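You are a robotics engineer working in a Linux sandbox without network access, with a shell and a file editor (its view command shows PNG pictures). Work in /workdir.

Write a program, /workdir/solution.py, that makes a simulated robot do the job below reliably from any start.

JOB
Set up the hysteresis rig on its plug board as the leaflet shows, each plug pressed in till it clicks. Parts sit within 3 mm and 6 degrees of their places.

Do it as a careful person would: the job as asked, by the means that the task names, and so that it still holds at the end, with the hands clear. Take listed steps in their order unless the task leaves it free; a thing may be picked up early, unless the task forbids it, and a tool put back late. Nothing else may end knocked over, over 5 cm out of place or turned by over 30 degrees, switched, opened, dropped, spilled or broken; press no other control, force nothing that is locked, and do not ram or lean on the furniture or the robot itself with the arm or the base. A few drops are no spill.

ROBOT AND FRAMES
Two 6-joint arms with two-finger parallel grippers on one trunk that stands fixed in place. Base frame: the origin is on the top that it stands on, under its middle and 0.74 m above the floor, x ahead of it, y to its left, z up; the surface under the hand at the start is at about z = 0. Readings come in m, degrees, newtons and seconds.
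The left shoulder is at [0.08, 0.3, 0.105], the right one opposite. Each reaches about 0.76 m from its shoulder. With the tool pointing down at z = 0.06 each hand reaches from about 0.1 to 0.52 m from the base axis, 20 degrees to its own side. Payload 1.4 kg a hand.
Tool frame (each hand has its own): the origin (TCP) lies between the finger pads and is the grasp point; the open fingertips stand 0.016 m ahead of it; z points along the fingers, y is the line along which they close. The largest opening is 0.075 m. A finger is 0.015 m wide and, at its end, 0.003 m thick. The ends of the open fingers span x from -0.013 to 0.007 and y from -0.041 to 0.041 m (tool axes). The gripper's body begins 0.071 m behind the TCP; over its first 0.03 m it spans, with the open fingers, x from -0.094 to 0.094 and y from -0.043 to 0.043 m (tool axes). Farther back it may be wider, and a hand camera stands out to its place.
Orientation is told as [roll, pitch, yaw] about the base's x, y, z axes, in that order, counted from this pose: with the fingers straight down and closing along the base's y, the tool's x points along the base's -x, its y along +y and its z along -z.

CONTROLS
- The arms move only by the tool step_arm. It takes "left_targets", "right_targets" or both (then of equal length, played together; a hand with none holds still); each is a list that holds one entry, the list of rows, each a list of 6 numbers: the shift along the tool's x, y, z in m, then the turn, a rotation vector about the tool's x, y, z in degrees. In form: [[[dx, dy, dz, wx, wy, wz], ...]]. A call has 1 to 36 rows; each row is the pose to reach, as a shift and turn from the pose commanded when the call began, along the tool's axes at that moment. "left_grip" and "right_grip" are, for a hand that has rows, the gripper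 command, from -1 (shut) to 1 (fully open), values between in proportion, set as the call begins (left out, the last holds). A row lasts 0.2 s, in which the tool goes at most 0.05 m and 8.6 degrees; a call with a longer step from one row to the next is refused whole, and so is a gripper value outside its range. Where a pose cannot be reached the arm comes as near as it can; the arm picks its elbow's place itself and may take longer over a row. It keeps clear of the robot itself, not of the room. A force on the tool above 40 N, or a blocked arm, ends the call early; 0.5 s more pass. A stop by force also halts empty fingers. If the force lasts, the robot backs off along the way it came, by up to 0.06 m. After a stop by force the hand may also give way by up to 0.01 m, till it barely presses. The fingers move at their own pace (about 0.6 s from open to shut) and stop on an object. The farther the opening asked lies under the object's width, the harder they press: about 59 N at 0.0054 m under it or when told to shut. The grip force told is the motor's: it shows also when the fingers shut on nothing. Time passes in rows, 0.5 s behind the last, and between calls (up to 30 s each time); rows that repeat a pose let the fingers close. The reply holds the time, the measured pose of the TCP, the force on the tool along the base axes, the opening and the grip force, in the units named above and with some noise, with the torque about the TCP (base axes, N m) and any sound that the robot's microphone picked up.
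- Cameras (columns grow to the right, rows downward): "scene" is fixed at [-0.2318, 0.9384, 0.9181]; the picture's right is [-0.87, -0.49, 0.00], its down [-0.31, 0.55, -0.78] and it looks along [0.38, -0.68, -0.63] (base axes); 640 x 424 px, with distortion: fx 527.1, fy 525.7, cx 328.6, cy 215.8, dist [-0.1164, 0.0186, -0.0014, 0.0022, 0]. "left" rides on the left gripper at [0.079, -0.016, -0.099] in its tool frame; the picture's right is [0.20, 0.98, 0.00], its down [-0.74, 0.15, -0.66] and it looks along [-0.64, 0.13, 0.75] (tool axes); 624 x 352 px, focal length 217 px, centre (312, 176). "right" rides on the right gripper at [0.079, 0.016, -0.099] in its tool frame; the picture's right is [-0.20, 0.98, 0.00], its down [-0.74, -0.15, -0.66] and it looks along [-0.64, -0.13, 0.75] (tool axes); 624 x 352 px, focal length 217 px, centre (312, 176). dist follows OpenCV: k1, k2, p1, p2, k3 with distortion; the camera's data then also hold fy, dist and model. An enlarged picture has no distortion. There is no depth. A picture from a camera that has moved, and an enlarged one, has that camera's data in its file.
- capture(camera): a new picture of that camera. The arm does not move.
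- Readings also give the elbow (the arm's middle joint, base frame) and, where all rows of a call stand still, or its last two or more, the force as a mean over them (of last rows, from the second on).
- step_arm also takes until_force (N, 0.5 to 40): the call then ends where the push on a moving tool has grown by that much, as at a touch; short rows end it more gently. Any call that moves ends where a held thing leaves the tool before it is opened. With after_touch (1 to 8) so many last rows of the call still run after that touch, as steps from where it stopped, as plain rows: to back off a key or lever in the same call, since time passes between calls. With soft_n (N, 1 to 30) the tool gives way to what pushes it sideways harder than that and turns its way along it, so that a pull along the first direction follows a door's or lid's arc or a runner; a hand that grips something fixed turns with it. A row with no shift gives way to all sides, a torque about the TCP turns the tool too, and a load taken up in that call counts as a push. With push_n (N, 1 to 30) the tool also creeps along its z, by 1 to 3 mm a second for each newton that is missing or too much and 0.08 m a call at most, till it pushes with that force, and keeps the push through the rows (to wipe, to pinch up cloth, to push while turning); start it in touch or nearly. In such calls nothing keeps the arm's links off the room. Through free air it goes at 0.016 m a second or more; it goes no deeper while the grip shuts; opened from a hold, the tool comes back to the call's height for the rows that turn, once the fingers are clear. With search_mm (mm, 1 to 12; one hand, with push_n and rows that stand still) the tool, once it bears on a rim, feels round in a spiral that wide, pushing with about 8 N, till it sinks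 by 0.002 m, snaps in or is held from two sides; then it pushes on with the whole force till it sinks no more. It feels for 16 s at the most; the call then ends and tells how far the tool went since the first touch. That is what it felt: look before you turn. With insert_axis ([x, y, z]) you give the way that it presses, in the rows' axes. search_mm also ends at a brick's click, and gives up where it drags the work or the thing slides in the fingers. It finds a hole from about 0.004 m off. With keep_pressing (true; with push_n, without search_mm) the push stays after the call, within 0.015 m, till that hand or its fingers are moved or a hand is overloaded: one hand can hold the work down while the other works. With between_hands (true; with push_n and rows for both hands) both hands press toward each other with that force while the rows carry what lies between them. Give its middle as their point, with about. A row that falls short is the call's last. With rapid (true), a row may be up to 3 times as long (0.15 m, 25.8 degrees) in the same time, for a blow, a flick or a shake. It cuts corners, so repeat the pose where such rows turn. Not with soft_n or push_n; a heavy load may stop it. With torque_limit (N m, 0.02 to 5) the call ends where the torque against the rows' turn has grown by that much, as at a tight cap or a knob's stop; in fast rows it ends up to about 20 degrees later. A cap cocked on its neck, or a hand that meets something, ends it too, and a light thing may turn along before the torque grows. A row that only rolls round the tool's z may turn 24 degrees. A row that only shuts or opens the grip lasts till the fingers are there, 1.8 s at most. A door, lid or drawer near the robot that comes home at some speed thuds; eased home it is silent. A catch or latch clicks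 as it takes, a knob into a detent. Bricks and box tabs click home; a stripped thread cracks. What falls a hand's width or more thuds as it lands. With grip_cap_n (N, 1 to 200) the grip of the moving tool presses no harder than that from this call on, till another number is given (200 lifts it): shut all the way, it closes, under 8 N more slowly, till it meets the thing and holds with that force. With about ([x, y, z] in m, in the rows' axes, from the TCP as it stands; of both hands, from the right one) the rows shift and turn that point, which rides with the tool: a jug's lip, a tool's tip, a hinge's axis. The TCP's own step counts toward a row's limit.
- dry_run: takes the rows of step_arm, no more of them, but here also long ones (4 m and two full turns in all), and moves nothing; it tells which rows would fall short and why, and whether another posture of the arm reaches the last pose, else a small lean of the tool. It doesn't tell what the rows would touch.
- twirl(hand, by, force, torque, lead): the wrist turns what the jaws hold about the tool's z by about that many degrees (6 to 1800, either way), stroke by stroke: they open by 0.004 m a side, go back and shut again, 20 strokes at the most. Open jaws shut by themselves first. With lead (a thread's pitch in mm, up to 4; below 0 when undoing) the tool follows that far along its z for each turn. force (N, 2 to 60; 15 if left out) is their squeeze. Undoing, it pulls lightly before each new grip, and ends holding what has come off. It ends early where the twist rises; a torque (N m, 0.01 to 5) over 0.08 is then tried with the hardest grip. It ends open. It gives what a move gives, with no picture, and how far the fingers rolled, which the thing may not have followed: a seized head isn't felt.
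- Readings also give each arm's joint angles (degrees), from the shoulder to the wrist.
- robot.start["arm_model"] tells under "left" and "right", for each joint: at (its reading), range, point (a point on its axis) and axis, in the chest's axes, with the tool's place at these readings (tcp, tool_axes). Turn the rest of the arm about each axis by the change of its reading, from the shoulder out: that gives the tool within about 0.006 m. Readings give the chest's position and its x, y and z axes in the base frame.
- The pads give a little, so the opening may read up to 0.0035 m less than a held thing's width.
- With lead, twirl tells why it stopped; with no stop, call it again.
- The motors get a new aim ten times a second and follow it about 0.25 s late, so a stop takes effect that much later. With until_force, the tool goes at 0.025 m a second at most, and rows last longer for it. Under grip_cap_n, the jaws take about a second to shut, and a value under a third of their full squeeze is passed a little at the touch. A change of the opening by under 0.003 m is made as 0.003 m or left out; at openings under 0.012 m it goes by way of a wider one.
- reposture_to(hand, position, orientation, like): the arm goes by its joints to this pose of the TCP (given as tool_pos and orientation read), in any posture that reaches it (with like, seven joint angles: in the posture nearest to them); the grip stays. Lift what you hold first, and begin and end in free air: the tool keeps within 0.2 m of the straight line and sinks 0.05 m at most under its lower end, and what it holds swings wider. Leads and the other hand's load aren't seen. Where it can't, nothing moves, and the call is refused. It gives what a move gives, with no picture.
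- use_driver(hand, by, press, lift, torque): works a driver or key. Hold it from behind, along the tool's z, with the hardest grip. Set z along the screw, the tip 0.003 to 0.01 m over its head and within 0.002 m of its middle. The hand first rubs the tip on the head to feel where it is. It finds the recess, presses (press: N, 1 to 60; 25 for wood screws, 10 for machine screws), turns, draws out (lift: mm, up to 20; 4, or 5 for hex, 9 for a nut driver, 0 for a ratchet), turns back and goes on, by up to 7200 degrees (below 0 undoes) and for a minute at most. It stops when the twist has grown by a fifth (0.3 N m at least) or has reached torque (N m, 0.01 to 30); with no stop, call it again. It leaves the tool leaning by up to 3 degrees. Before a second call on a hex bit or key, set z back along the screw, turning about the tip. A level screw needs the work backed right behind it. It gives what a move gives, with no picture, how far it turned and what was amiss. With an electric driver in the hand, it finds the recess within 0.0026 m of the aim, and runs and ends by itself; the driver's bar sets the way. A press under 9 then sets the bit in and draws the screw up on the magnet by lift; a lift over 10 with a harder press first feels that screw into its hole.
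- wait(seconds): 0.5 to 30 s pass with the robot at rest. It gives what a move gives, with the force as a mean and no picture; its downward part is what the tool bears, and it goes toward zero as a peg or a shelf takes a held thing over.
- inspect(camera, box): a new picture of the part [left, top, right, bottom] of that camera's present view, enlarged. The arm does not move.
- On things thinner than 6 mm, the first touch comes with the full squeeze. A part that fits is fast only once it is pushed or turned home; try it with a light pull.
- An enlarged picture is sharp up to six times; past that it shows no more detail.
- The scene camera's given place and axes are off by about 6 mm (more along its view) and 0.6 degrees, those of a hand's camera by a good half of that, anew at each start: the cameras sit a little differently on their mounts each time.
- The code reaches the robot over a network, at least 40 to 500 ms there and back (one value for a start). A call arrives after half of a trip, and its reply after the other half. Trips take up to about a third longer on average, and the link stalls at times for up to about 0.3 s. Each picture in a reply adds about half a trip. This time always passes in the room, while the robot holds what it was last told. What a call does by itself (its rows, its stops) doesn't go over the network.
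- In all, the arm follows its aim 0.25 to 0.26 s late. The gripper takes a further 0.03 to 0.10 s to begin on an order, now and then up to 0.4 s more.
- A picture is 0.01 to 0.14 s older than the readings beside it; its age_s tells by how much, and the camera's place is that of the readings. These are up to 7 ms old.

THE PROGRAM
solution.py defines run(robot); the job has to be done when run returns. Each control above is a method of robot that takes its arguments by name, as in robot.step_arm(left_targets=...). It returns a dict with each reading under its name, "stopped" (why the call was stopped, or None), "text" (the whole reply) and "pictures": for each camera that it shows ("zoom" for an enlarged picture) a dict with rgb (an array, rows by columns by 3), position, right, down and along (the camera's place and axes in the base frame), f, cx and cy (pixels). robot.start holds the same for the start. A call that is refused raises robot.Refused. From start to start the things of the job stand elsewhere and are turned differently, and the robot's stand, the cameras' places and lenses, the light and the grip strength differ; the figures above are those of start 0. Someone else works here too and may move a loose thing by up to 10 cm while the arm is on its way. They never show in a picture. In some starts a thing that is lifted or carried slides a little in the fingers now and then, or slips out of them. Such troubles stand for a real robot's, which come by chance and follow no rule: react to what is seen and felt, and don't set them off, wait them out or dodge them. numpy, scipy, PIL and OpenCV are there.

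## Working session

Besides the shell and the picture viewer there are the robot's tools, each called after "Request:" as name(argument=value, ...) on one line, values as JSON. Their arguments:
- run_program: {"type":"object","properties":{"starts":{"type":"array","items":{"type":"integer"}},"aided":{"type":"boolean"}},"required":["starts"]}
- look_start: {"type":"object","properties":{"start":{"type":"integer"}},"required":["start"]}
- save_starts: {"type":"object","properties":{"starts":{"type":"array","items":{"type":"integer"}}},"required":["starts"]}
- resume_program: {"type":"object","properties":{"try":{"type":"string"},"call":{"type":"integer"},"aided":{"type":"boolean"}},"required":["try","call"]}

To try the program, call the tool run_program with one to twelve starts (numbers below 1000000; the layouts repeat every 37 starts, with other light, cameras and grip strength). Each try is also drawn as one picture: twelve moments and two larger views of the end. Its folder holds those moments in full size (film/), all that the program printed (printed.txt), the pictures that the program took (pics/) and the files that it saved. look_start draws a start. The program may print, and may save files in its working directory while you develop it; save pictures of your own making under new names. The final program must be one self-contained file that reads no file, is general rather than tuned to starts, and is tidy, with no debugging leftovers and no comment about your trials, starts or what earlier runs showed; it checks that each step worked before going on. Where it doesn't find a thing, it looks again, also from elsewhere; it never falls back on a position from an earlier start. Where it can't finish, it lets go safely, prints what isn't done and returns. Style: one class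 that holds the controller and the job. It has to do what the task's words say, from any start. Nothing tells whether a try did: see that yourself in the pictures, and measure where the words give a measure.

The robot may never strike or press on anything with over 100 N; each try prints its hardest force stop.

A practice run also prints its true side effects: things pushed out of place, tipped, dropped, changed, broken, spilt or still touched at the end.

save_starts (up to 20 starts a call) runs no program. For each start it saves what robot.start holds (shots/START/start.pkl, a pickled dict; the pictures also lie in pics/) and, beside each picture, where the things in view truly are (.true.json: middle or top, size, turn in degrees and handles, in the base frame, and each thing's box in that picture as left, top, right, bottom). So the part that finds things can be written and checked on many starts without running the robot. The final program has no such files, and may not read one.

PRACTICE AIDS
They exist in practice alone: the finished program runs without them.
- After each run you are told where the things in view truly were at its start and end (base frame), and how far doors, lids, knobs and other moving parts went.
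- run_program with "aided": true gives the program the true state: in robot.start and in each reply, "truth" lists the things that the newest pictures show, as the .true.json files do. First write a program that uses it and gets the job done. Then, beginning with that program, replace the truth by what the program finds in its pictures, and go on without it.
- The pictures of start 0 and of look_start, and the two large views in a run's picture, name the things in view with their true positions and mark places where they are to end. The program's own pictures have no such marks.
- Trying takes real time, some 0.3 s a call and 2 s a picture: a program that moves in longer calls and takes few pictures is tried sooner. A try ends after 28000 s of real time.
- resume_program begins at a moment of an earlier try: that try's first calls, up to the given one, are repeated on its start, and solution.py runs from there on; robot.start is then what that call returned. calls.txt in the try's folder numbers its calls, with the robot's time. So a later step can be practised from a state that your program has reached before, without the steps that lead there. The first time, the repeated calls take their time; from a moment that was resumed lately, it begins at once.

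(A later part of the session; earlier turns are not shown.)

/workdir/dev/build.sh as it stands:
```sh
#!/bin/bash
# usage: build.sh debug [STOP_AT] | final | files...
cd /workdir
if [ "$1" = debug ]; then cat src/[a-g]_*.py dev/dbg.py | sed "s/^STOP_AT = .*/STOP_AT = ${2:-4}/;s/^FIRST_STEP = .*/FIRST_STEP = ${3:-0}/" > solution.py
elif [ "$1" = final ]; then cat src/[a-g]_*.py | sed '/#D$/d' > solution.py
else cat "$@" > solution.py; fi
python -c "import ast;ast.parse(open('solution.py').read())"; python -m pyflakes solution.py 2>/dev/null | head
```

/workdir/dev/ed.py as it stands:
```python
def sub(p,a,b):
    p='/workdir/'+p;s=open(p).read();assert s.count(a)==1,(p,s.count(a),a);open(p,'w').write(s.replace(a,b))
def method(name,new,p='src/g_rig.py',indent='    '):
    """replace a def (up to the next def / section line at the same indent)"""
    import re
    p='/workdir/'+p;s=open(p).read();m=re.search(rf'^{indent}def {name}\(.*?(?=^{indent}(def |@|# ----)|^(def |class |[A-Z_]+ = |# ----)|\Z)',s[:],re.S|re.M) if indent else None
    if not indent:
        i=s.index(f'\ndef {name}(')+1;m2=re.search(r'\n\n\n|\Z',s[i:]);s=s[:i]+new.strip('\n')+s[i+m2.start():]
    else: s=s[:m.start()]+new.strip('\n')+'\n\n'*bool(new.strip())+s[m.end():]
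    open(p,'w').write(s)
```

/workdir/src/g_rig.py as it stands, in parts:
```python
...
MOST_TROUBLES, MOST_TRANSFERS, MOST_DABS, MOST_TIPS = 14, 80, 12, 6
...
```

```bash
cd /workdir; sed -n 520,895p src/g_rig.py
```

```text
            best = Record(cost=np.inf)
            for count, good_enough in ((0, 5), (400, 10), (1600, np.inf)):
                best = min([best] + [self.plan(part, goal, count) for part in parts], key=lambda plan: plan.cost)
                if best.cost < good_enough:
                    useful = [place.pose for place, cost in zip(best.places, best.arrived) if not place.on and cost < best.cost]
                    self.stations = {goal.kind: useful[-200:]}
                    return best
        return None

    def finger_gap(self, heights, hand, tool, width):
        """The widest gap beside a part that the fingers have room for."""
        gaps = [gap for gap in FINGER_GAPS if headroom(heights, carry(tool, gripper_points(hand, width + 2 * gap))) > 0]
        return max(gaps, default=FINGER_GAPS[-1])

    # ------------------------------------------------------------ handling

    def pick(self, plan):
        """Takes the part up; returns False if it lies so differently that a new plan is needed."""
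        hand, part, grasp = plan.hand, plan.part, plan.grasp
        planned = part.pose @ grasp
        gap = self.finger_gap(plan.maps.roomy, hand, planned, plan.width)
        gap = max(gap, min(self.finger_gap(plan.maps.tight, hand, planned, plan.width), FINGER_GAPS[1]))
        self.trace("pick", part.kind, hand=hand, cost=plan.cost, tool=planned, width=plan.width, gap=gap, on=part.on)  #D
        self.shunned.append((hand, planned))
        self.travel(hand, joints_for(self.arms[hand], planned @ shift(z=-BACK_OFF)), plan.width + 2 * gap)
        tool = self.sight(hand, part) @ grasp
        distance, angle = apart(planned, tool)
        if distance > 8 * MM or angle > 12:
            self.shunned.pop()
            return False
        self.way_out[hand] = tool @ shift(z=-BACK_OFF)
        self.line(hand, tool @ shift(z=-0.026))
        tool = self.sight(hand, part, again=True) @ grasp
        self.line(hand, tool @ shift(z=-0.022))
        self.line(hand, tool, 0.008, touching=True)
        if np.linalg.norm(self.read[hand][:3, 3] - self.aim[hand][:3, 3]) > 5 * MM:
            raise RuntimeError(f"the fingers do not get round the {NAMES[part.kind]}")
        measured = between_pads(inverse(self.sight(hand, part, again=True)) @ self.tool(hand), grasp)
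        self.set_fingers(hand, 0)
        if abs(self.width[hand] + MM - plan.width) > 3.5 * MM:
            self.set_fingers(hand, min(plan.width, self.width[hand] + 0.02) + 2 * gap)
            raise RuntimeError(f"the fingers do not shut squarely on the {NAMES[part.kind]}")
        self.held = Record(hand=hand, part=part, grasp=measured, planned=grasp, width=plan.width, origin=tool,
                           troubles=0, doubted=False)
        self.way_out[hand], part.on = shift(z=ENTRY[part.kind] + 0.018 if part.on else 0.03) @ tool, None
        self.leave(hand)
        self.look_at_held()
        self.shunned.pop()
        return True

    def bring(self, pose, pace=0.02, **options):
        """Moves the held part straight to a pose."""
        self.line(self.held.hand, pose @ self.held.grasp, pace, **options)

    def release(self, pose, heights):
        """Lets the part go where it is and draws the hand back."""
        held = self.held
        tool = pose @ held.grasp
        self.set_fingers(held.hand, held.width + 2 * self.finger_gap(heights, held.hand, self.tool(held.hand), held.width))
        self.held, self.way_out[held.hand] = None, tool @ shift(z=-BACK_OFF)
        self.leave(held.hand)

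    def set_down(self, place, heights):
        """Sets the held part down on flat ground."""
        hand, part, pose = self.held.hand, self.held.part, place.pose
        self.travel(hand, joints_for(self.arms[hand], shift(z=0.03) @ pose @ self.held.grasp))
        self.look_at_held()
        self.way_out[hand] = shift(z=0.03) @ pose @ self.held.grasp
        self.bring(shift(z=6 * MM) @ pose)
        for depth in (1.5 * MM, 3.5 * MM):
            self.bring(shift(z=-depth) @ pose, 0.004, touching=True)
            if self.lag(hand) > MM:
                break
        if self.lag(hand) > 9 * MM:
            raise RuntimeError(f"something is in the way of the {NAMES[part.kind]}")
        pose = shift(z=self.lag(hand) - depth) @ pose
        self.bring(pose, touching=True)
        part.pose = place.pose
        self.release(pose, heights)

    def sight_target(self, place, seat):
        """Where the hand sees the held part's seat; the part is measured in the same view."""
        hand, kind = self.held.hand, self.held.part.kind
        point = (self.slabs[place.on] @ seat @ shift(z=ENTRY[kind] / 2))[:3, 3]
        view = self.look(hand, point, 0.11 if kind in SOCKETS else 0.16)
        self.sight_held(view)
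        slab = self.sight_slab(view, place.on)
        if kind in SOCKETS or kind == "core":
            return slab @ seat
        core = next(part for part in self.parts if part.kind == "core")
        change = slab @ inverse(self.slabs["board"])
        obstacles = placed(solids_of(self.slabs, self.standing(core)), change) + self.load_solids(hand)
        pose = slab @ CORE_SEAT
        found = refit(view, SHAPES["core"], pose, pose, (0.6, 0.6, 0.2), (0.5, 0.15, 0.6), obstacles, self.rng)
        self.trace_fit(view, "core", slab @ CORE_SEAT, found, obstacles)  #D
        return (found.pose @ inverse(CORE_SEAT) if found.score > 0.4 else slab) @ seat

    def line_up(self, place, seat):
        """Hovers with the part just over its seat till two looks agree; returns the seat as the hand sees it."""
        hand, hover = self.held.hand, shift(z=ENTRY[self.held.part.kind] + 5 * MM)
        target = self.sight_target(place, seat)
        for _ in range(4):
            before = target @ self.held.grasp
            self.ease_to(hand, target @ hover @ self.held.grasp)
            target = self.sight_target(place, seat)
            distance, angle = apart(before, target @ self.held.grasp)
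            self.trace("line up", distance=distance / MM, angle=angle)  #D
            if distance < 2 * MM and angle < 1.5:
                break
        return target

    def lower(self, target, heights):
        """Lowers the part by these heights over its seat; returns where it went in, or None if it is held up."""
        hand = self.held.hand
        for index, height in enumerate(heights):
            self.bring(target @ shift(z=height), 0.005, touching=True)
            self.trace("feel", height=height / MM, lag=self.lag(hand) / MM)  #D
            if self.lag(hand) > (1.6 * BLOCKED if index else BLOCKED):
                return None
            target = shift(*0.5 * (self.read[hand] - self.aim[hand])[:2, 3]) @ target
        return target

    def dab_in(self, place, seat):
        """Dabs the plug at its socket till it sinks in; each miss is looked at and tells where to try next."""
        hand, pins = self.held.hand, ENTRY["link"]
        misses, drift = [], np.zeros(3)
        for dab in range(MOST_DABS):
            if dab % 6 == 0:
                target = self.line_up(place, seat)
            aimed = likeliest_socket(self.held.grasp[:3, 1], misses, self.rng)
            x, y, yaw = aimed - drift
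            spot = target @ shift(x * MM, y * MM) @ turn(2, yaw)
            self.ease_to(hand, spot @ shift(z=pins + 4 * MM) @ self.held.grasp, touching=True)
            entered = self.lower(spot, [pins - 7 * MM])
            if entered is not None:
                return entered
            self.bear(hand, spot @ shift(z=pins - 5 * MM) @ self.held.grasp, 9)
            reached = inverse(self.sight_target(place, seat)) @ self.tool(hand) @ inverse(self.held.grasp) @ shift(z=-pins)
            self.trace("miss" if reached[2, 3] > -4 * MM else "sunk", aimed=aimed, at=offset_of(reached), off=twist_of(reached)[2:5] / (MM, DEG, DEG))  #D
            if reached[2, 3] < -4 * MM:
                return shift(*((self.tool(hand) @ inverse(self.held.grasp))[:2, 3] - spot[:2, 3]) / 2) @ spot
            stray = offset_of(reached) - aimed
            misses += [aimed + stray] + [aimed] * bool(misfit(stray) > 1.5)
            drift += 0.3 * np.clip(stray, -1.5, 1.5)
            rising = spot @ np.array([shift(z=pins), shift(z=pins + 8 * MM)]) @ self.held.grasp
            self.follow(hand, joints_for(self.arms[hand], rising), 0.02, touching=True)
        return None

    def slide_in(self, place, seat):
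        """Tips the part into its close-fitting seat, by one corner after another till it sinks in."""
        hand, kind = self.held.hand, self.held.part.kind
        heights, points, first = self.heights(), gripper_points(hand, self.width[hand]), ENTRY[kind] - 7 * MM

        def way(signs):
            return tipped_way(self.arms[hand], kind, target, self.held.grasp, signs)

        def room(signs):
            joints = way(signs)
            clear = arm_is_clear(heights, self.arms[hand], np.nan_to_num(joints[:2]), points).all()
            return min(joint_room(joints).min(), body_room(hand, joints, points).min() / MM - 3) if clear else -1

        target = self.sight_target(place, seat)
        corners = sorted(itertools.product((-1, 1), repeat=2), key=room, reverse=True)
        for signs in ([signs for signs in corners if room(signs) > 1] * MOST_TIPS)[:MOST_TIPS]:
            self.follow(hand, way(signs)[:1], 0.02, touching=True)
            for _ in range(2):
                target = self.sight_target(place, seat)
                self.ease_to(hand, true_tool(self.arms[hand], way(signs)[0]))
            for joints in way(signs)[1:]:
                self.follow(hand, [joints], 0.006, touching=True)
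            entered = self.lower(target, np.linspace(first, 0, 1 + int(np.ceil(first / 0.011 - 0.01))))
            self.trace("tipped", signs=signs, room=room(signs), entered=entered is not None)  #D
            if entered is not None:
                return entered
            self.bring(target @ shift(z=ENTRY[kind] + 0.01), 0.008, touching=True)
        return None

    def press(self, hand, tool):
        """Presses down at this pose, harder and harder, till a plug clicks, and eases off again."""
        for force in range(8, 37, 4):
            if not self.clicked and self.reply[hand + "_force"][2] < 31:
                self.bear(hand, shift(z=PROUD) @ tool, force)
                last = force  #D
        self.trace("press", depth=locals().get("last", 0), clicked=self.clicked, force=self.reply[hand + "_force"], off=dd(tool, self.tool(hand)))  #D
        self.follow(hand, [joints_for(self.arms[hand], tool)], 0.012, touching=True)

    def touch(self, hand, part, poke):
        """Brings the shut fingertips just over a part; returns the pose in which they touch it."""
        self.trace("poke", part.kind, hand=hand, tool=part.pose @ poke)  #D
        self.shunned.append((hand, part.pose @ poke))
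        self.travel(hand, joints_for(self.arms[hand], part.pose @ poke @ shift(z=-BACK_OFF)))
        self.way_out[hand] = part.pose @ poke @ shift(z=-BACK_OFF)
        tool = self.sight(hand, part) @ poke
        self.line(hand, shift(z=0.014) @ tool, **self.grip(hand, 0))
        self.line(hand, shift(z=2 * MM) @ tool, 0.008, touching=True)
        return tool

    def lift_off(self, hand, tool):
        self.line(hand, shift(z=0.014) @ tool, touching=True)
        self.line(hand, self.way_out.pop(hand), **self.grip(hand, LOOKING))

    def press_home(self, goal):
        """Presses a plug that stands in its socket with the shut fingertips, as nearly from above as an arm can."""
        plug, maps = goal.part, self.maps(goal.part)
        costs = np.array([self.place_costs(maps, hand, plug.kind, POKES, [plug], 0)[0] for hand in HANDS])
        if costs.min() == np.inf:
            raise RuntimeError(f"no way to press the {NAMES[plug.kind]}")
        hand, self.clicked = HANDS[costs.min(1).argmin()], False
        tool = self.touch(hand, plug, POKES.tool[costs.min(0).argmin()])
        self.press(hand, shift(z=-self.height_of(goal)) @ tool)
        self.lift_off(hand, tool)
        self.sight(hand, plug)
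        self.trace("poked", clicked=self.clicked, height=self.height_of(goal) / MM)  #D
        # A plug that stands low and stays silent under two pressings has clicked before, unheard.
        goal.pokes += 1
        goal.home = self.clicked or (goal.pokes > 1 and abs(self.height_of(goal)) < 0.6 * PROUD)
        if not goal.home:
            raise RuntimeError(f"the {NAMES[plug.kind]} does not click")

    def drag(self, part):
        """Draws a part that no hand can get round, with the shut fingertips on its top, to where it can be taken."""
        kind, around, over = part.kind, self.maps(part), self.maps(None)
        body, outline = carry(part.pose, SHAPES[kind].solids[0].corners), carry(part.pose, SHAPES[kind].outline)
        top = shift(*body.mean(0)[:2], body[:, 2].max() - PLUG_TOP)
        moves = [move for move in DRAGS
                 if headroom(around.exact, outline + np.linspace(0, move[:3, 3], 6)[1:, None]).min() > -2 * MM]
        ends, tops = ([Record(pose=move @ pose, on=None) for move in (np.eye(4), *moves)]
                      for pose in (part.pose, shift(z=4 * MM) @ top))
        taking = np.hstack([self.place_costs(around, hand, kind, GRASPS[kind], ends, FINGER_GAPS[0]) for hand in HANDS])
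        touching = np.array([self.place_costs(over, hand, kind, POKES, tops, 0) for hand in HANDS])
        costs = (touching[:, :1] + touching - logsumexp(-taking, axis=1)[:, None])[:, 1:]
        if not np.isfinite(costs).any():
            return
        side, move, poke = np.unravel_index(costs.argmin(), costs.shape)
        hand, move = HANDS[side], moves[move]
        tool = self.touch(hand, part, inverse(part.pose) @ top @ POKES.tool[poke])
        self.bear(hand, tool, 6)
        self.bear(hand, move @ tool, 6)
        self.trace("dragged", move=move, force=self.reply[hand + "_force"], off=dd(move @ tool, self.tool(hand)))  #D
        part.pose, self.way_out[hand] = move @ part.pose, move @ self.way_out[hand]
        self.lift_off(hand, move @ tool)

    def height_of(self, goal):
        """How far a goal's part was last seen to stand above its place."""
        return (inverse(self.slabs["board"] @ goal.pose) @ goal.part.pose)[2, 3]

    def insert(self, place, heights):
        """Puts the held part into a socket, into the cradle or onto the core; if it will not go in, it stays held."""
        hand, part = self.held.hand, self.held.part
        seat, above = inverse(self.slabs[place.on]) @ place.pose, shift(z=ENTRY[part.kind] + 0.018)
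        self.shunned.append((hand, place.pose @ self.held.grasp))
        self.travel(hand, joints_for(self.arms[hand], place.pose @ above @ self.held.grasp))
        self.way_out[hand], self.clicked = place.pose @ above @ self.held.grasp, False
        target = (self.dab_in if part.kind in SOCKETS else self.slide_in)(place, seat)
        clicks = place.goal is not None and part.kind in SOCKETS
        if target is not None and clicks:
            self.press(hand, target @ self.held.grasp)
        elif target is not None:
            self.bring(target @ shift(z=-1.5 * MM), 0.004, touching=True)
        if target is None or self.lag(hand) > 9 * MM:
            self.trace("REFUSED", part.kind, lag=self.lag(hand) / MM)  #D
            self.held.doubted = True
            return self.leave(hand)
        self.shunned.pop()
        part.pose, part.on = self.slabs[place.on] @ seat, place.on
        if clicks:
            place.goal.part, place.goal.home = part, self.clicked
        self.release(target, heights)
        if not clicks:
            self.sight(hand, part)
            self.claim(part)
        self.trace("placed", part.kind, on=place.on, goal=place.goal and place.goal.home, clicked=self.clicked, miss=twist_of(inverse(self.slabs[place.on] @ seat) @ part.pose) / (MM, MM, MM, DEG, DEG, DEG))  #D

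    def transfer(self, goals):
        """Brings a part to one of these goals, or one station nearer to it."""
        if self.held and (self.held.troubles > 1 or all(goal.kind != self.held.part.kind for goal in goals)):
            self.put_away()
            raise RuntimeError("a part had to be put aside")
        plan = self.best_plan(goals)
        if plan and not self.held:
            if not self.pick(plan):
                return
            if self.best_place(plan)[0] > plan.cost:
                self.shunned.append((plan.hand, plan.next.pose @ plan.grasp))
                plan = self.best_plan([plan.goal])
        if not plan:
            stuck = [part for part in self.loose_parts() if any(goal.kind == part.kind for goal in goals)]
            if stuck and not self.held:
                self.drag(stuck[self.rng.integers(len(stuck))])
            raise RuntimeError("there was no way to bring the " + " or the ".join(sorted({NAMES[goal.kind] for goal in goals})))
        place = self.best_place(plan)[1]
        self.trace("place", plan.part.kind, cost=self.best_place(plan)[0], on=place.on, goal=place.goal is not None, pose=place.pose, tool=place.pose @ self.held.grasp)  #D
        (self.insert if place.on else self.set_down)(place, plan.maps.roomy)

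    def put_away(self):
        """Sets the held part down on free ground by feel, however it lies in the fingers."""
        hand, part = self.held.hand, self.held.part
        maps = self.maps(part)
        places = self.places_for(part, None, maps, 1500)
        cost, place = self.best_place(Record(places=places, arrived=np.array([3 * place.extra for place in places]), maps=maps))
        tool = place.pose @ self.held.grasp if cost < np.inf else self.held.origin
        self.travel(hand, joints_for(self.arms[hand], shift(z=0.03) @ tool))
        self.way_out[hand] = shift(z=0.03) @ tool
        for height in np.arange(0.022, -0.009, -0.002):
            self.line(hand, shift(z=height) @ tool, touching=True)
            if self.lag(hand) > 3 * MM or self.reply[hand + "_force"][2] > 8:
                break
        part.pose = self.tool(hand) @ inverse(self.held.grasp)
        self.release(part.pose, maps.tight)

    # ------------------------------------------------------------ the job

    def recover(self):
        """Gets both hands out of where they are, and notes whether the part is still held."""
        if self.held:
            self.held.troubles += 1
            self.set_fingers(self.held.hand, 0)
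            if self.width[self.held.hand] < 0.006:
                self.parts = self.standing()
                self.held = None
        for hand in HANDS:
            self.leave(hand)

    def advance(self):
        """Does the next thing that the leaflet asks for; returns False once everything is seen to be in place."""
        for step in self.steps:
            undone = [goal for goal in step if not goal.home]
            standing = [goal for goal in undone if goal.part]
            if standing and not self.held:
                self.press_home(standing[0])
            elif undone:
                self.transfer([goal for goal in undone if not goal.part])
            if undone:
                return True
        self.check_goals(self.look_around((self.slabs["board"] @ shift(z=0.05))[:3, 3], 3, 0.3))
        if not all(goal.home for goal in self.goals()):
            raise RuntimeError("a part has left its place")
        return False

    def work(self):
        troubles, surveyed = 0, False
        for _ in range(MOST_TRANSFERS):
            try:
                if not surveyed:
                    self.recover()
                    self.survey()
                    surveyed = True
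                if not self.advance():
                    break
            except Exception as trouble:
                print("Looking again:", trouble)
                self.trace("TROUBLE", str(trouble), "" if type(trouble) is RuntimeError else traceback.format_exc())  #D
                troubles, surveyed = troubles + 1, False
                if troubles >= MOST_TROUBLES:
                    break
        self.finish()

    def finish(self):
        """Lets go of what is held, takes the hands clear and tells what is not done."""
        self.attempt(self.recover)
        if self.held:
            self.attempt(self.put_away)
        for hand in HANDS:
            self.attempt(self.park, hand)
        undone = [NAMES[goal.kind] for goal in self.goals() if not goal.home]
        print("Not in place: " + ", ".join(undone) if undone else "The hysteresis rig is set up.")

    def attempt(self, action, *arguments):
        try:
            action(*arguments)
        except Exception as trouble:
            print("While taking the hands clear:", trouble)


def run(robot):
    HysteresisRig(robot).work()
```

```bash
cd /workdir; sed -n 252,290p src/g_rig.py; cat dev/dbg.py; cat dev/sum.sh; cat dev/z3.py
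```

```text
            if hand not in self.cast:
                self.cast[hand] = colour_cast([view for view in views if view.hand == hand])
        self.locate_slabs([self.prepare(view, 3 * MM) for view in views])
        self.parked = {hand: widened(height_map(arm_solids(arm, PARK * MIRROR[hand], LOOKING)), 8 * MM)
                       for hand, arm in self.arms.items()}
        self.locate_parts(views)

    def locate_slabs(self, views):
        """Finds the board, the block, the tray and the leaflet, and the arms' errors from how they show."""
        wholes = [view for view in views if view.whole]

        def sightings(name, pose, reaches, prior):
            result = []
            for group in (views[first:first + 3] for first in range(0, len(views), 3)):
                found = fit(group if reaches[0] < 10 else group[2:], SHAPES[name], pose, prior, reaches)
                if found.count > 50 and found.score > 0.4:
                    information = loosened(found.information * found.score ** 4, stiffness(0.6, 0.12)) + np.eye(6)
                    result.append(Record(hand=group[0].hand, name=name, joints=group[0].joints,
                                         seen=inverse(group[0].pose) @ found.pose, root=np.linalg.cholesky(information).T,
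                                         weight=(found.score - 0.4) * found.count))
            return result

        def learn(slabs, seen):
            if len(seen) < 3:
                raise RuntimeError("the plug board does not show")
            self.errors, slabs, _ = calibrate(self.errors, slabs, seen, self.mounts)
            self.arms = {hand: arm_errors(self.errors, hand) for hand in HANDS}
            for view in views:
                self.set_pose(view)
            return slabs

        def guesses(name, planes, yaws, least):
            found = slab_guesses(wholes, name, planes, yaws)
            if len(found) < least:
                raise RuntimeError(f"the {name} does not show")
            return found

        boards, trials = guesses("board", [shift(z=BOARD_TOP * MM)], range(0, 180, 6), 1)[:3], []
        for nudge, guess, way in itertools.product(NUDGES, boards, (0, 180)):


import pickle, time, traceback, zlib, base64
np.set_printoptions(suppress=True, linewidth=200, precision=1)
def dd(A, B): return np.r_[(B[:3,3]-A[:3,3])*1000, Rotation.from_matrix(B[:3,:3]@A[:3,:3].T).as_rotvec()/DEG]
def fmt(v):
    if isinstance(v, np.ndarray) and v.shape == (4, 4): return f"{(v[:3,3]*1000).round().astype(int)} z{v[:3,2]} x{v[:3,0]}"
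    if isinstance(v, (float, np.floating)): return f"{v:.3g}"
    if isinstance(v, list): return str(np.array(v))
    return str(v)
class Counted:
    def __init__(self, robot): self.r, self.start, self.Refused, self.n = robot, robot.start, robot.Refused, 0
    def __getattr__(self, name):
        def call(**kw):
            reply = getattr(self.r, name)(**kw); self.n += 1; return reply
        return call
def upgrade(r):
    for p in r.parts: vars(p).setdefault('credit', CERTAIN if p.on else 0)
    for g in r.goals(): vars(g).setdefault('pokes', 0)
    r.parked = {h: widened(height_map(arm_solids(a, PARK * MIRROR[h], LOOKING)), 8 * MM) for h, a in r.arms.items()}
    return r
RESUME = None
class Debug(HysteresisRig):
    def __init__(self, robot):
        self.out = open('trace.txt', 'w'); self.views = []; self.states = []; robot = Counted(robot)
        if RESUME:
            vars(self).update(pickle.loads(zlib.decompress(base64.b85decode(RESUME)))); self.robot = robot; robot.n = self.calls; self.resumed = True; upgrade(self); self.snapshot('resume')
        else: HysteresisRig.__init__(self, robot); self.steps = self.steps[FIRST_STEP:]
    def save(self, tag):
        self.calls = self.robot.n
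        d = {k: v for k, v in vars(self).items() if k not in ('robot', 'out', 'views', 'states', 'parked')}; d['reply'] = {k: v for k, v in self.reply.items() if k not in ('pictures', 'truth')}
        d['lens'] = {h: {**l, 'rgb': np.zeros(l['rgb'].shape, 'u1')} for h, l in self.lens.items()}
        open(f'snap_{self.calls}.z', 'wb').write(zlib.compress(pickle.dumps(d), 1)); print(f"{self.reply['time']:.0f} SNAP {self.calls} {tag}", file=self.out)
    def transfer(self, goals): self.save('transfer'); return HysteresisRig.transfer(self, goals)
    def insert(self, place, *a): self.place = place; self.save('insert'); return HysteresisRig.insert(self, place, *a)
    def survey(self):
        if vars(self).pop('resumed', False): return
        self.save('survey'); return HysteresisRig.survey(self)
    def recover(self):
        if 'resumed' not in vars(self): HysteresisRig.recover(self)
    def trace(self, *tags, **values):
        print(f"{self.reply['time']:.0f}", *tags, *(f"{k}={fmt(v)}" for k, v in values.items()), file=self.out, flush=True)
        if tags[0] in ('pick', 'place', 'TROUBLE'): self.snapshot(tags[0])
        if tags[0] == 'TROUBLE' and (STOP_AT and sum(s['tag'] == 'TROUBLE' for s in self.states) >= STOP_AT): raise KeyboardInterrupt
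    def snapshot(self, tag):
        self.states.append(dict(tag=tag, time=self.reply['time'], views=len(self.views), errors=self.errors, slabs=dict(self.slabs), mounts=self.mounts, cast=self.cast, joints=dict(self.joints), width=dict(self.width),
            parts=[dict(kind=p.kind, pose=p.pose, on=p.on, merit=p.merit, goal=next((i for i, g in enumerate(self.goals()) if g.part is p), None), held=bool(self.held and self.held.part is p)) for p in self.parts],
            held=self.held and {k: v for k, v in vars(self.held).items() if k != 'part'}, cloth=cv2.imencode('.png', (self.cloth*1000).astype('u1'))[1], shunned=list(self.shunned)))
    def trace_move(self, hand, rows, touching, options):
        r = self.reply; extra = ' | '.join(l for l in r['text'].split('\n') if l and not l.startswith(('left_', 'right_', 'chest', 'time', 'left joints', 'right joints')))
        self.trace('  move', hand[0], rows, 'T'*touching, dd(self.aim[hand], self.read[hand]), 'F', np.array(r[hand+'_force']), f"w{self.width[hand]*1000:.1f}", r['stopped'] or '', extra[:200])
    def trace_view(self, view):
        view.index = len(self.views)
        if not view.whole and len(self.slabs): self.trace('  pict', view.index, view.hand[0], dd(self.aim[view.hand], self.read[view.hand]))
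        self.views.append(dict(hand=view.hand, joints=view.joints, f=view.f, centre=view.centre, pose=view.pose, whole=view.whole, width=self.width[view.hand], tool=self.tool(view.hand), fits=[], time=self.reply['time'], state=len(self.states)))
    def trace_fit(self, view, kind, pose, found, obstacles, tag=''):
        self.views[view.index]['fits'].append(dict(kind=kind, before=pose, pose=found.pose, score=found.score, tag=tag, obstacles=[s.corners.astype('f4') for s in obstacles]))
        m = shift(*SHAPES[kind].middle) if kind in NAMES else inverse(pose) @ shift(*self.tool(view.hand)[:2, 3], pose[2, 3])
        self.trace(' fit', view.index, tag, kind, f"{found.score:.2f} n{found.count:.0f} c{found.share:.2f}", dd(pose @ m, found.pose @ m))
    def trace_parts(self):
        self.trace('parts', *(f"{p.kind}{'^'*bool(p.on)}:{p.merit:.2f}{(middle_of(p)*1000).round().astype(int)}" for p in self.parts)); self.snapshot('parts')
STOP_AT = 4
FIRST_STEP = 0
def run(robot):
    rig = Debug(robot)
    try: globals().get('experiment', Debug.work)(rig)
    except KeyboardInterrupt: print('stopped for debugging')
    except Exception: traceback.print_exc(limit=-4); print(traceback.format_exc(), file=rig.out)
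    finally:
        rig.snapshot('end'); rig.out.close(); pickle.dump(dict(views=rig.views, states=rig.states), open('log.pkl', 'wb'))
        print('done', sum(bool(g.home) for g in rig.goals()), 'cpu', round(time.process_time()))
#!/bin/bash
# sum.sh RUNPREFIX: one line per transfer
for d in /workdir/runs/$1*; do echo "== $(basename $d)"; awk '
/ pick /{printf "\n%s pick %s %s %s %s", $1,$3,substr($4,6,1),$5,$NF}
/^[0-9]+ place /{printf " -> %s %s", $4,$5}
/ miss /{printf " m"}
/ tipped /{printf " t"}
/ sunk /{printf " s"}
/ REFUSED /{printf " REFUSED"}
/ poke /{printf "\n%s poke %s %s", $1,$3,$5}
/ poked /{printf " %s", $4}
/ press /{printf " p%s%s", substr($3,7), ($4=="clicked=True"?"+":"-")}
/ placed /{printf " placed"}
/ TROUBLE /{printf "\n%s", $0}
/SNAP.*survey/{printf "\n%s", $0}
/Error/{printf "\n%s", $0}
END{print ""}' $d/trace.txt; done
import glob,re,collections,numpy as np,sys
rows=[]
for f in sorted(glob.glob('/workdir/runs/04[1-9]_*/trace.txt')+glob.glob('/workdir/runs/05*/trace.txt')):
    cur=None
    for l in open(f):
        w=l.split()
        if len(w)<3: continue
        if w[1]=='pick': width=re.search(r'width=(\S+)',l).group(1)
        if w[1]=='place' and w[2] in('link','white','yellow','orange','green') and 'on=None' not in l:
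            z=[float(x) for x in re.findall(r'z\[([^\]]*)\]',l)[1].split()]
            cur=dict(run=f.split('/')[-2],t=w[0],on=w[4][3:],lean=round(np.degrees(np.arccos(min(1,-z[2]/np.linalg.norm(z))))),width=width,m=0,res='?',sc=[],at=[]);rows.append(cur)
        if cur is None: continue
        if w[1]=='miss': cur['m']+=1
        if w[1]=='fit' and w[3]==cur['on']: cur['sc'].append(float(w[4]))
        if w[1] in('placed','REFUSED','TROUBLE'): cur['res']=w[1];cur=None
G=collections.defaultdict(list)
for r in rows: G[(r['on'],'lean' if r['lean']>32 else 'up',r['width'])].append(r)
for k,v in sorted(G.items()):
    m=np.array([r['m'] for r in v]);print(k,len(v),'mean',m.mean().round(2),np.bincount(m),'refused',sum(r['res']=='REFUSED' for r in v),'score',np.mean([np.mean(r['sc']) for r in v if r['sc']]).round(2))
for r in rows:
    if r['m']>5 or r['res']=='REFUSED': print({k:r[k] for k in('run','t','on','lean','width','m','res')},np.mean(r['sc']).round(2))
```

```bash
cd /workdir; export OMP_NUM_THREADS=1; python dev/z3.py; grep -n "def likeliest_socket" -B14 -A22 src/f_plan.py; grep -E " miss | line up | place |REFUSED" runs/047_start64/trace.txt | head -60
```

```text
('block', 'lean', '0.036') 60 mean 0.62 [54  0  1  1  2  0  0  0  0  0  0  0  2] refused 2 score 0.49
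('block', 'up', '0.018') 4 mean 0.0 [4] refused 0 score 0.57
('block', 'up', '0.036') 7 mean 0.29 [5 2] refused 1 score 0.61
('board', 'lean', '0.018') 12 mean 1.75 [6 3 0 2 0 0 0 0 0 0 0 0 1] refused 1 score 0.84
('board', 'lean', '0.036') 41 mean 0.41 [28  9  4] refused 0 score 0.79
('board', 'up', '0.018') 93 mean 0.76 [54 23  5  7  3  1] refused 0 score 0.79
('board', 'up', '0.036') 119 mean 0.91 [73 21  8  8  6  0  0  2  0  1] refused 0 score 0.79
{'run': '041_start7', 't': '854', 'on': 'board', 'lean': 37, 'width': '0.018', 'm': 12, 'res': 'REFUSED'} 0.91
{'run': '042_start51', 't': '720', 'on': 'board', 'lean': 6, 'width': '0.036', 'm': 7, 'res': 'placed'} 0.74
{'run': '044_start26', 't': '385', 'on': 'block', 'lean': 45, 'width': '0.036', 'm': 12, 'res': 'REFUSED'} 0.55
{'run': '044_start34', 't': '120', 'on': 'block', 'lean': 0, 'width': '0.036', 'm': 0, 'res': 'REFUSED'} 0.58
{'run': '047_start64', 't': '292', 'on': 'block', 'lean': 45, 'width': '0.036', 'm': 12, 'res': 'REFUSED'} 0.55
{'run': '047_start66', 't': '716', 'on': 'board', 'lean': 6, 'width': '0.036', 'm': 7, 'res': 'placed'} 0.82
{'run': '048_start66', 't': '1143', 'on': 'board', 'lean': 6, 'width': '0.036', 'm': 9, 'res': 'placed'} 0.82
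313-    """The grasp as the shut fingers make it: it differs from the planned one only within the plane of the pads."""
314-    return planned @ pose_of(twist_of(inverse(planned) @ grasp) * (1, 0, 1, 0, 1, 0))
315-
316-
317-def offset_of(pose):
318-    """The sideways part of a small displacement: x and y in millimetres, yaw in degrees."""
319-    return twist_of(pose)[[0, 1, 5]] / (MM, MM, DEG)
320-
321-
322-def misfit(offsets):
323-    """How far these offsets take the worse pin of a plug off its hole, counted in what the hole catches."""
324-    return np.hypot(abs(offsets[..., 0]) + 9.5 * DEG * abs(offsets[..., 2]), offsets[..., 1]) / 1.4
325-
326-
327:def likeliest_socket(closing, misses, rng):
328-    """The offset at which a plug should go in, given those at which it did not; it is surest along the fingers' closing."""
329-    guesses = rng.standard_t(4, (3000, 3)) * (0.45, 1.1, 0.3) @ turn(2, np.arctan2(closing[1], closing[0]) / DEG)[:3, :3].T
330-    weights = np.ones(len(guesses))
331-    for miss in misses:
332-        weights *= 1 - 0.85 / (1 + misfit(guesses - miss) ** 8)
333-    trials = np.r_[np.zeros((1, 3)), guesses[rng.choice(len(guesses), 200, p=weights / weights.sum())]]
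334-    return trials[(np.exp(-0.6 * misfit(trials[:, None] - guesses) ** 2) @ weights).argmax()]
335-
336-
122 place link cost=1.01 on=board goal=True pose=[367 -90  26] z[0. 0. 1.] x[-1. -0.  0.] tool=[367 -90  50] z[ 0.1  0.  -1. ] x[-1.  -0.  -0.1]
129 line up distance=1.55 angle=0.447
151 place link cost=1 on=board goal=True pose=[ 337 -182   26] z[0. 0. 1.] x[-1. -0.  0.] tool=[ 338 -183   51] z[-0.  0. -1.] x[ 0. -1. -0.]
158 line up distance=1.42 angle=0.733
181 place link cost=1 on=board goal=True pose=[ 278 -182   26] z[0. 0. 1.] x[-1. -0.  0.] tool=[ 278 -183   50] z[ 0.  0. -1.] x[ 0. -1. -0.]
188 line up distance=1.2 angle=0.58
243 place link cost=10.8 on=None goal=False pose=[312   4   9] z[-0.9  0.5  0. ] x[-0.  0. -1.] tool=[299  11  22] z[-0.  0. -1.] x[ 0.9 -0.5 -0. ]
292 place link cost=4.94 on=block goal=False pose=[ 319 -354   20] z[0. 0. 1.] x[ 0. -1.  0.] tool=[ 319 -345   45] z[ 0.  -0.7 -0.7] x[ 0.  -0.7  0.7]
302 line up distance=1.48 angle=0.922
308 miss aimed=[ 0.  -0.   0.1] at=[ 4.4 -0.6  0.8] off=[-0.5 -0.2 -1.4]
316 miss aimed=[-0.4  0.  -0. ] at=[ 2.8 -1.8 -0.5] off=[-1.  -0.7 -2.1]
323 miss aimed=[1.7 0.1 0.1] at=[5.8 0.9 0.4] off=[-2.2 -0.2 -1.3]
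331 miss aimed=[-2.   0.1  0. ] at=[ 1.6 -1.3  1.3] off=[-2.4 -1.3 -0.6]
339 miss aimed=[-0.8 -0.1  0.2] at=[ 0.1 -2.2  1.1] off=[-1.4 -1.8 -1.1]
346 miss aimed=[-3.4 -0.   0.3] at=[-3.5 -4.   1. ] off=[ 0.4 -3.1 -0.9]
352 line up distance=2.28 angle=0.166
354 line up distance=2.76 angle=0.349
357 line up distance=1.23 angle=0.217
363 miss aimed=[ 1.8  0.6 -0.2] at=[ 1.4 -2.8 -0. ] off=[ 0.2 -2.3 -1.1]
371 miss aimed=[-0.2  1.3 -0. ] at=[-1.4 -2.5  0.5] off=[ 1.9 -1.8 -1.3]
379 miss aimed=[3.2 0.1 0.2] at=[-1.6 -2.2 -0.1] off=[ 1.4 -1.9 -1.6]
386 miss aimed=[-4.5  0.1 -0. ] at=[-10.9  -0.6  -0.1] off=[ 0.7 -1.3 -1.8]
394 miss aimed=[-2.   0.7  0.2] at=[-10.6   0.4  -0.1] off=[-0.  -1.1 -1.9]
402 miss aimed=[0.8 1.5 0.3] at=[-12.4   3.8  -0.1] off=[ 2.7 -0.9 -2.2]
405 REFUSED link lag=-0.27
406 place link cost=11.8 on=None goal=False pose=[363  98   9] z[-0.8 -0.6  0. ] x[-0. -0. -1.] tool=[342  83  18] z[ 0.6  0.4 -0.7] x[-0.6 -0.4 -0.7]
467 place link cost=4.94 on=block goal=False pose=[ 386 -364   20] z[0. 0. 1.] x[ 0. -1.  0.] tool=[ 386 -354   44] z[ 0.  -0.7 -0.7] x[ 0.  -0.7  0.7]
476 line up distance=0.573 angle=0.385
504 place link cost=1 on=board goal=True pose=[186 -90  26] z[0. 0. 1.] x[1. 0. 0.] tool=[187 -90  52] z[ 0.  0. -1.] x[-1. -0. -0.]
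511 line up distance=1.32 angle=0.44
556 place link cost=10.8 on=None goal=False pose=[238  25   9] z[-0.9  0.3  0. ] x[ 0. -0.  1.] tool=[230  28  22] z[-0.4  0.1 -0.9] x[ 0.9 -0.3 -0.4]
596 place link cost=4.95 on=block goal=False pose=[ 387 -366   20] z[0. 0. 1.] x[-0.1  1.   0. ] tool=[ 386 -357   45] z[ 0.1 -0.7 -0.7] x[ 0.1 -0.7  0.7]
605 line up distance=2.08 angle=0.368
608 line up distance=0.88 angle=0.378
628 place link cost=1 on=board goal=True pose=[ 218 -181   26] z[0. 0. 1.] x[1. 0. 0.] tool=[ 217 -181   51] z[ 0.  0. -1.] x[-1. -0. -0.]
637 line up distance=1.13 angle=0.328
658 place orange cost=1.04 on=board goal=True pose=[418 -89  26] z[0. 0. 1.] x[-1. -0.  0.] tool=[415 -89  50] z[ 0.3 -0.  -1. ] x[-1.  -0.  -0.3]
665 line up distance=1.81 angle=0.467
687 place green cost=1 on=board goal=True pose=[ 398 -182   26] z[0. 0. 1.] x[1. 0. 0.] tool=[ 397 -180   51] z[-0. -0. -1.] x[-0.  1. -0.]
695 line up distance=2.12 angle=0.506
697 line up distance=0.149 angle=0.112
702 miss aimed=[0. 0. 0.] at=[-1.2  0.  -0.4] off=[ 0.4  1.  -0.1]
708 miss aimed=[ 0.2 -0.1  0.1] at=[-0.6 -0.9 -0.3] off=[ 0.5  0.7 -0.2]
731 place white cost=1 on=board goal=True pose=[137 -91  26] z[0. 0. 1.] x[-1. -0.  0.] tool=[137 -92  51] z[ 0. -0. -1.] x[ 0. -1.  0.]
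740 line up distance=0.931 angle=0.32
762 place yellow cost=1 on=board goal=True pose=[ 158 -181   26] z[0. 0. 1.] x[1. 0. 0.] tool=[ 158 -181   49] z[ 0.  0. -1.] x[-1.  0. -0.]
771 line up distance=0.672 angle=0.273
775 miss aimed=[0. 0. 0.] at=[ 0.7 -0.8 -0.3] off=[ 0.6  0.5 -0.1]
782 miss aimed=[-0.6  0.2  0. ] at=[-1.4 -1.   0. ] off=[0.6 0.1 0.2]
788 miss aimed=[-0.2  0.3  0.1] at=[ 0.3  0.2 -0.2] off=[ 0.7  0.2 -0.1]
813 place core cost=1.38 on=board goal=True pose=[275 -91  26] z[0. 0. 1.] x[-1. -0.  0.] tool=[273 -90  48] z[ 0.3  0.  -1. ] x[-1.  -0.  -0.3]
853 place red cost=3.18 on=board goal=True pose=[242 -92  66] z[0. 0. 1.] x[1. 0. 0.] tool=[242 -87  82] z[ 0.  -0.5 -0.9] x[-0.   0.9 -0.5]
901 place blue cost=2.17 on=board goal=True pose=[311 -90  66] z[0. 0. 1.] x[-1. -0.  0.] tool=[310 -86  82] z[ 0.  -0.5 -0.9] x[-0.   0.9 -0.5]
1059 place yoke cost=1.05 on=board goal=True pose=[276 -90  96] z[0. 0. 1.] x[1. 0. 0.] tool=[274 -90 112] z[ 0.3  0.  -1. ] x[-1.  -0.  -0.3]
```

```bash
cd /workdir; export OMP_NUM_THREADS=1; python - <<'E'
exec(open('/workdir/dev/ed.py').read())
sub('src/g_rig.py',"        for dab in range(MOST_DABS):\n","        for dab in range(MOST_DABS if place.goal else MOST_DABS // 2):\n")
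sub('src/g_rig.py',"drift += 0.3 * np.clip(stray, -1.5, 1.5)","drift += 0.3 * np.clip(stray, -3, 3)")
E
bash dev/build.sh debug 0; rm -rf old/src_049; cp -r src old/src_049; tail -30 solution.py | grep -E "^STOP_AT|^FIRST"; grep -n "^RESUME" solution.py | cut -c1-80; df -h /workdir | tail -1; du -sh runs
```

```text
STOP_AT = 0
FIRST_STEP = 0
2202:RESUME = None
/dev/vda        252G  9.9G   72G  13% /
8.4G	runs
```

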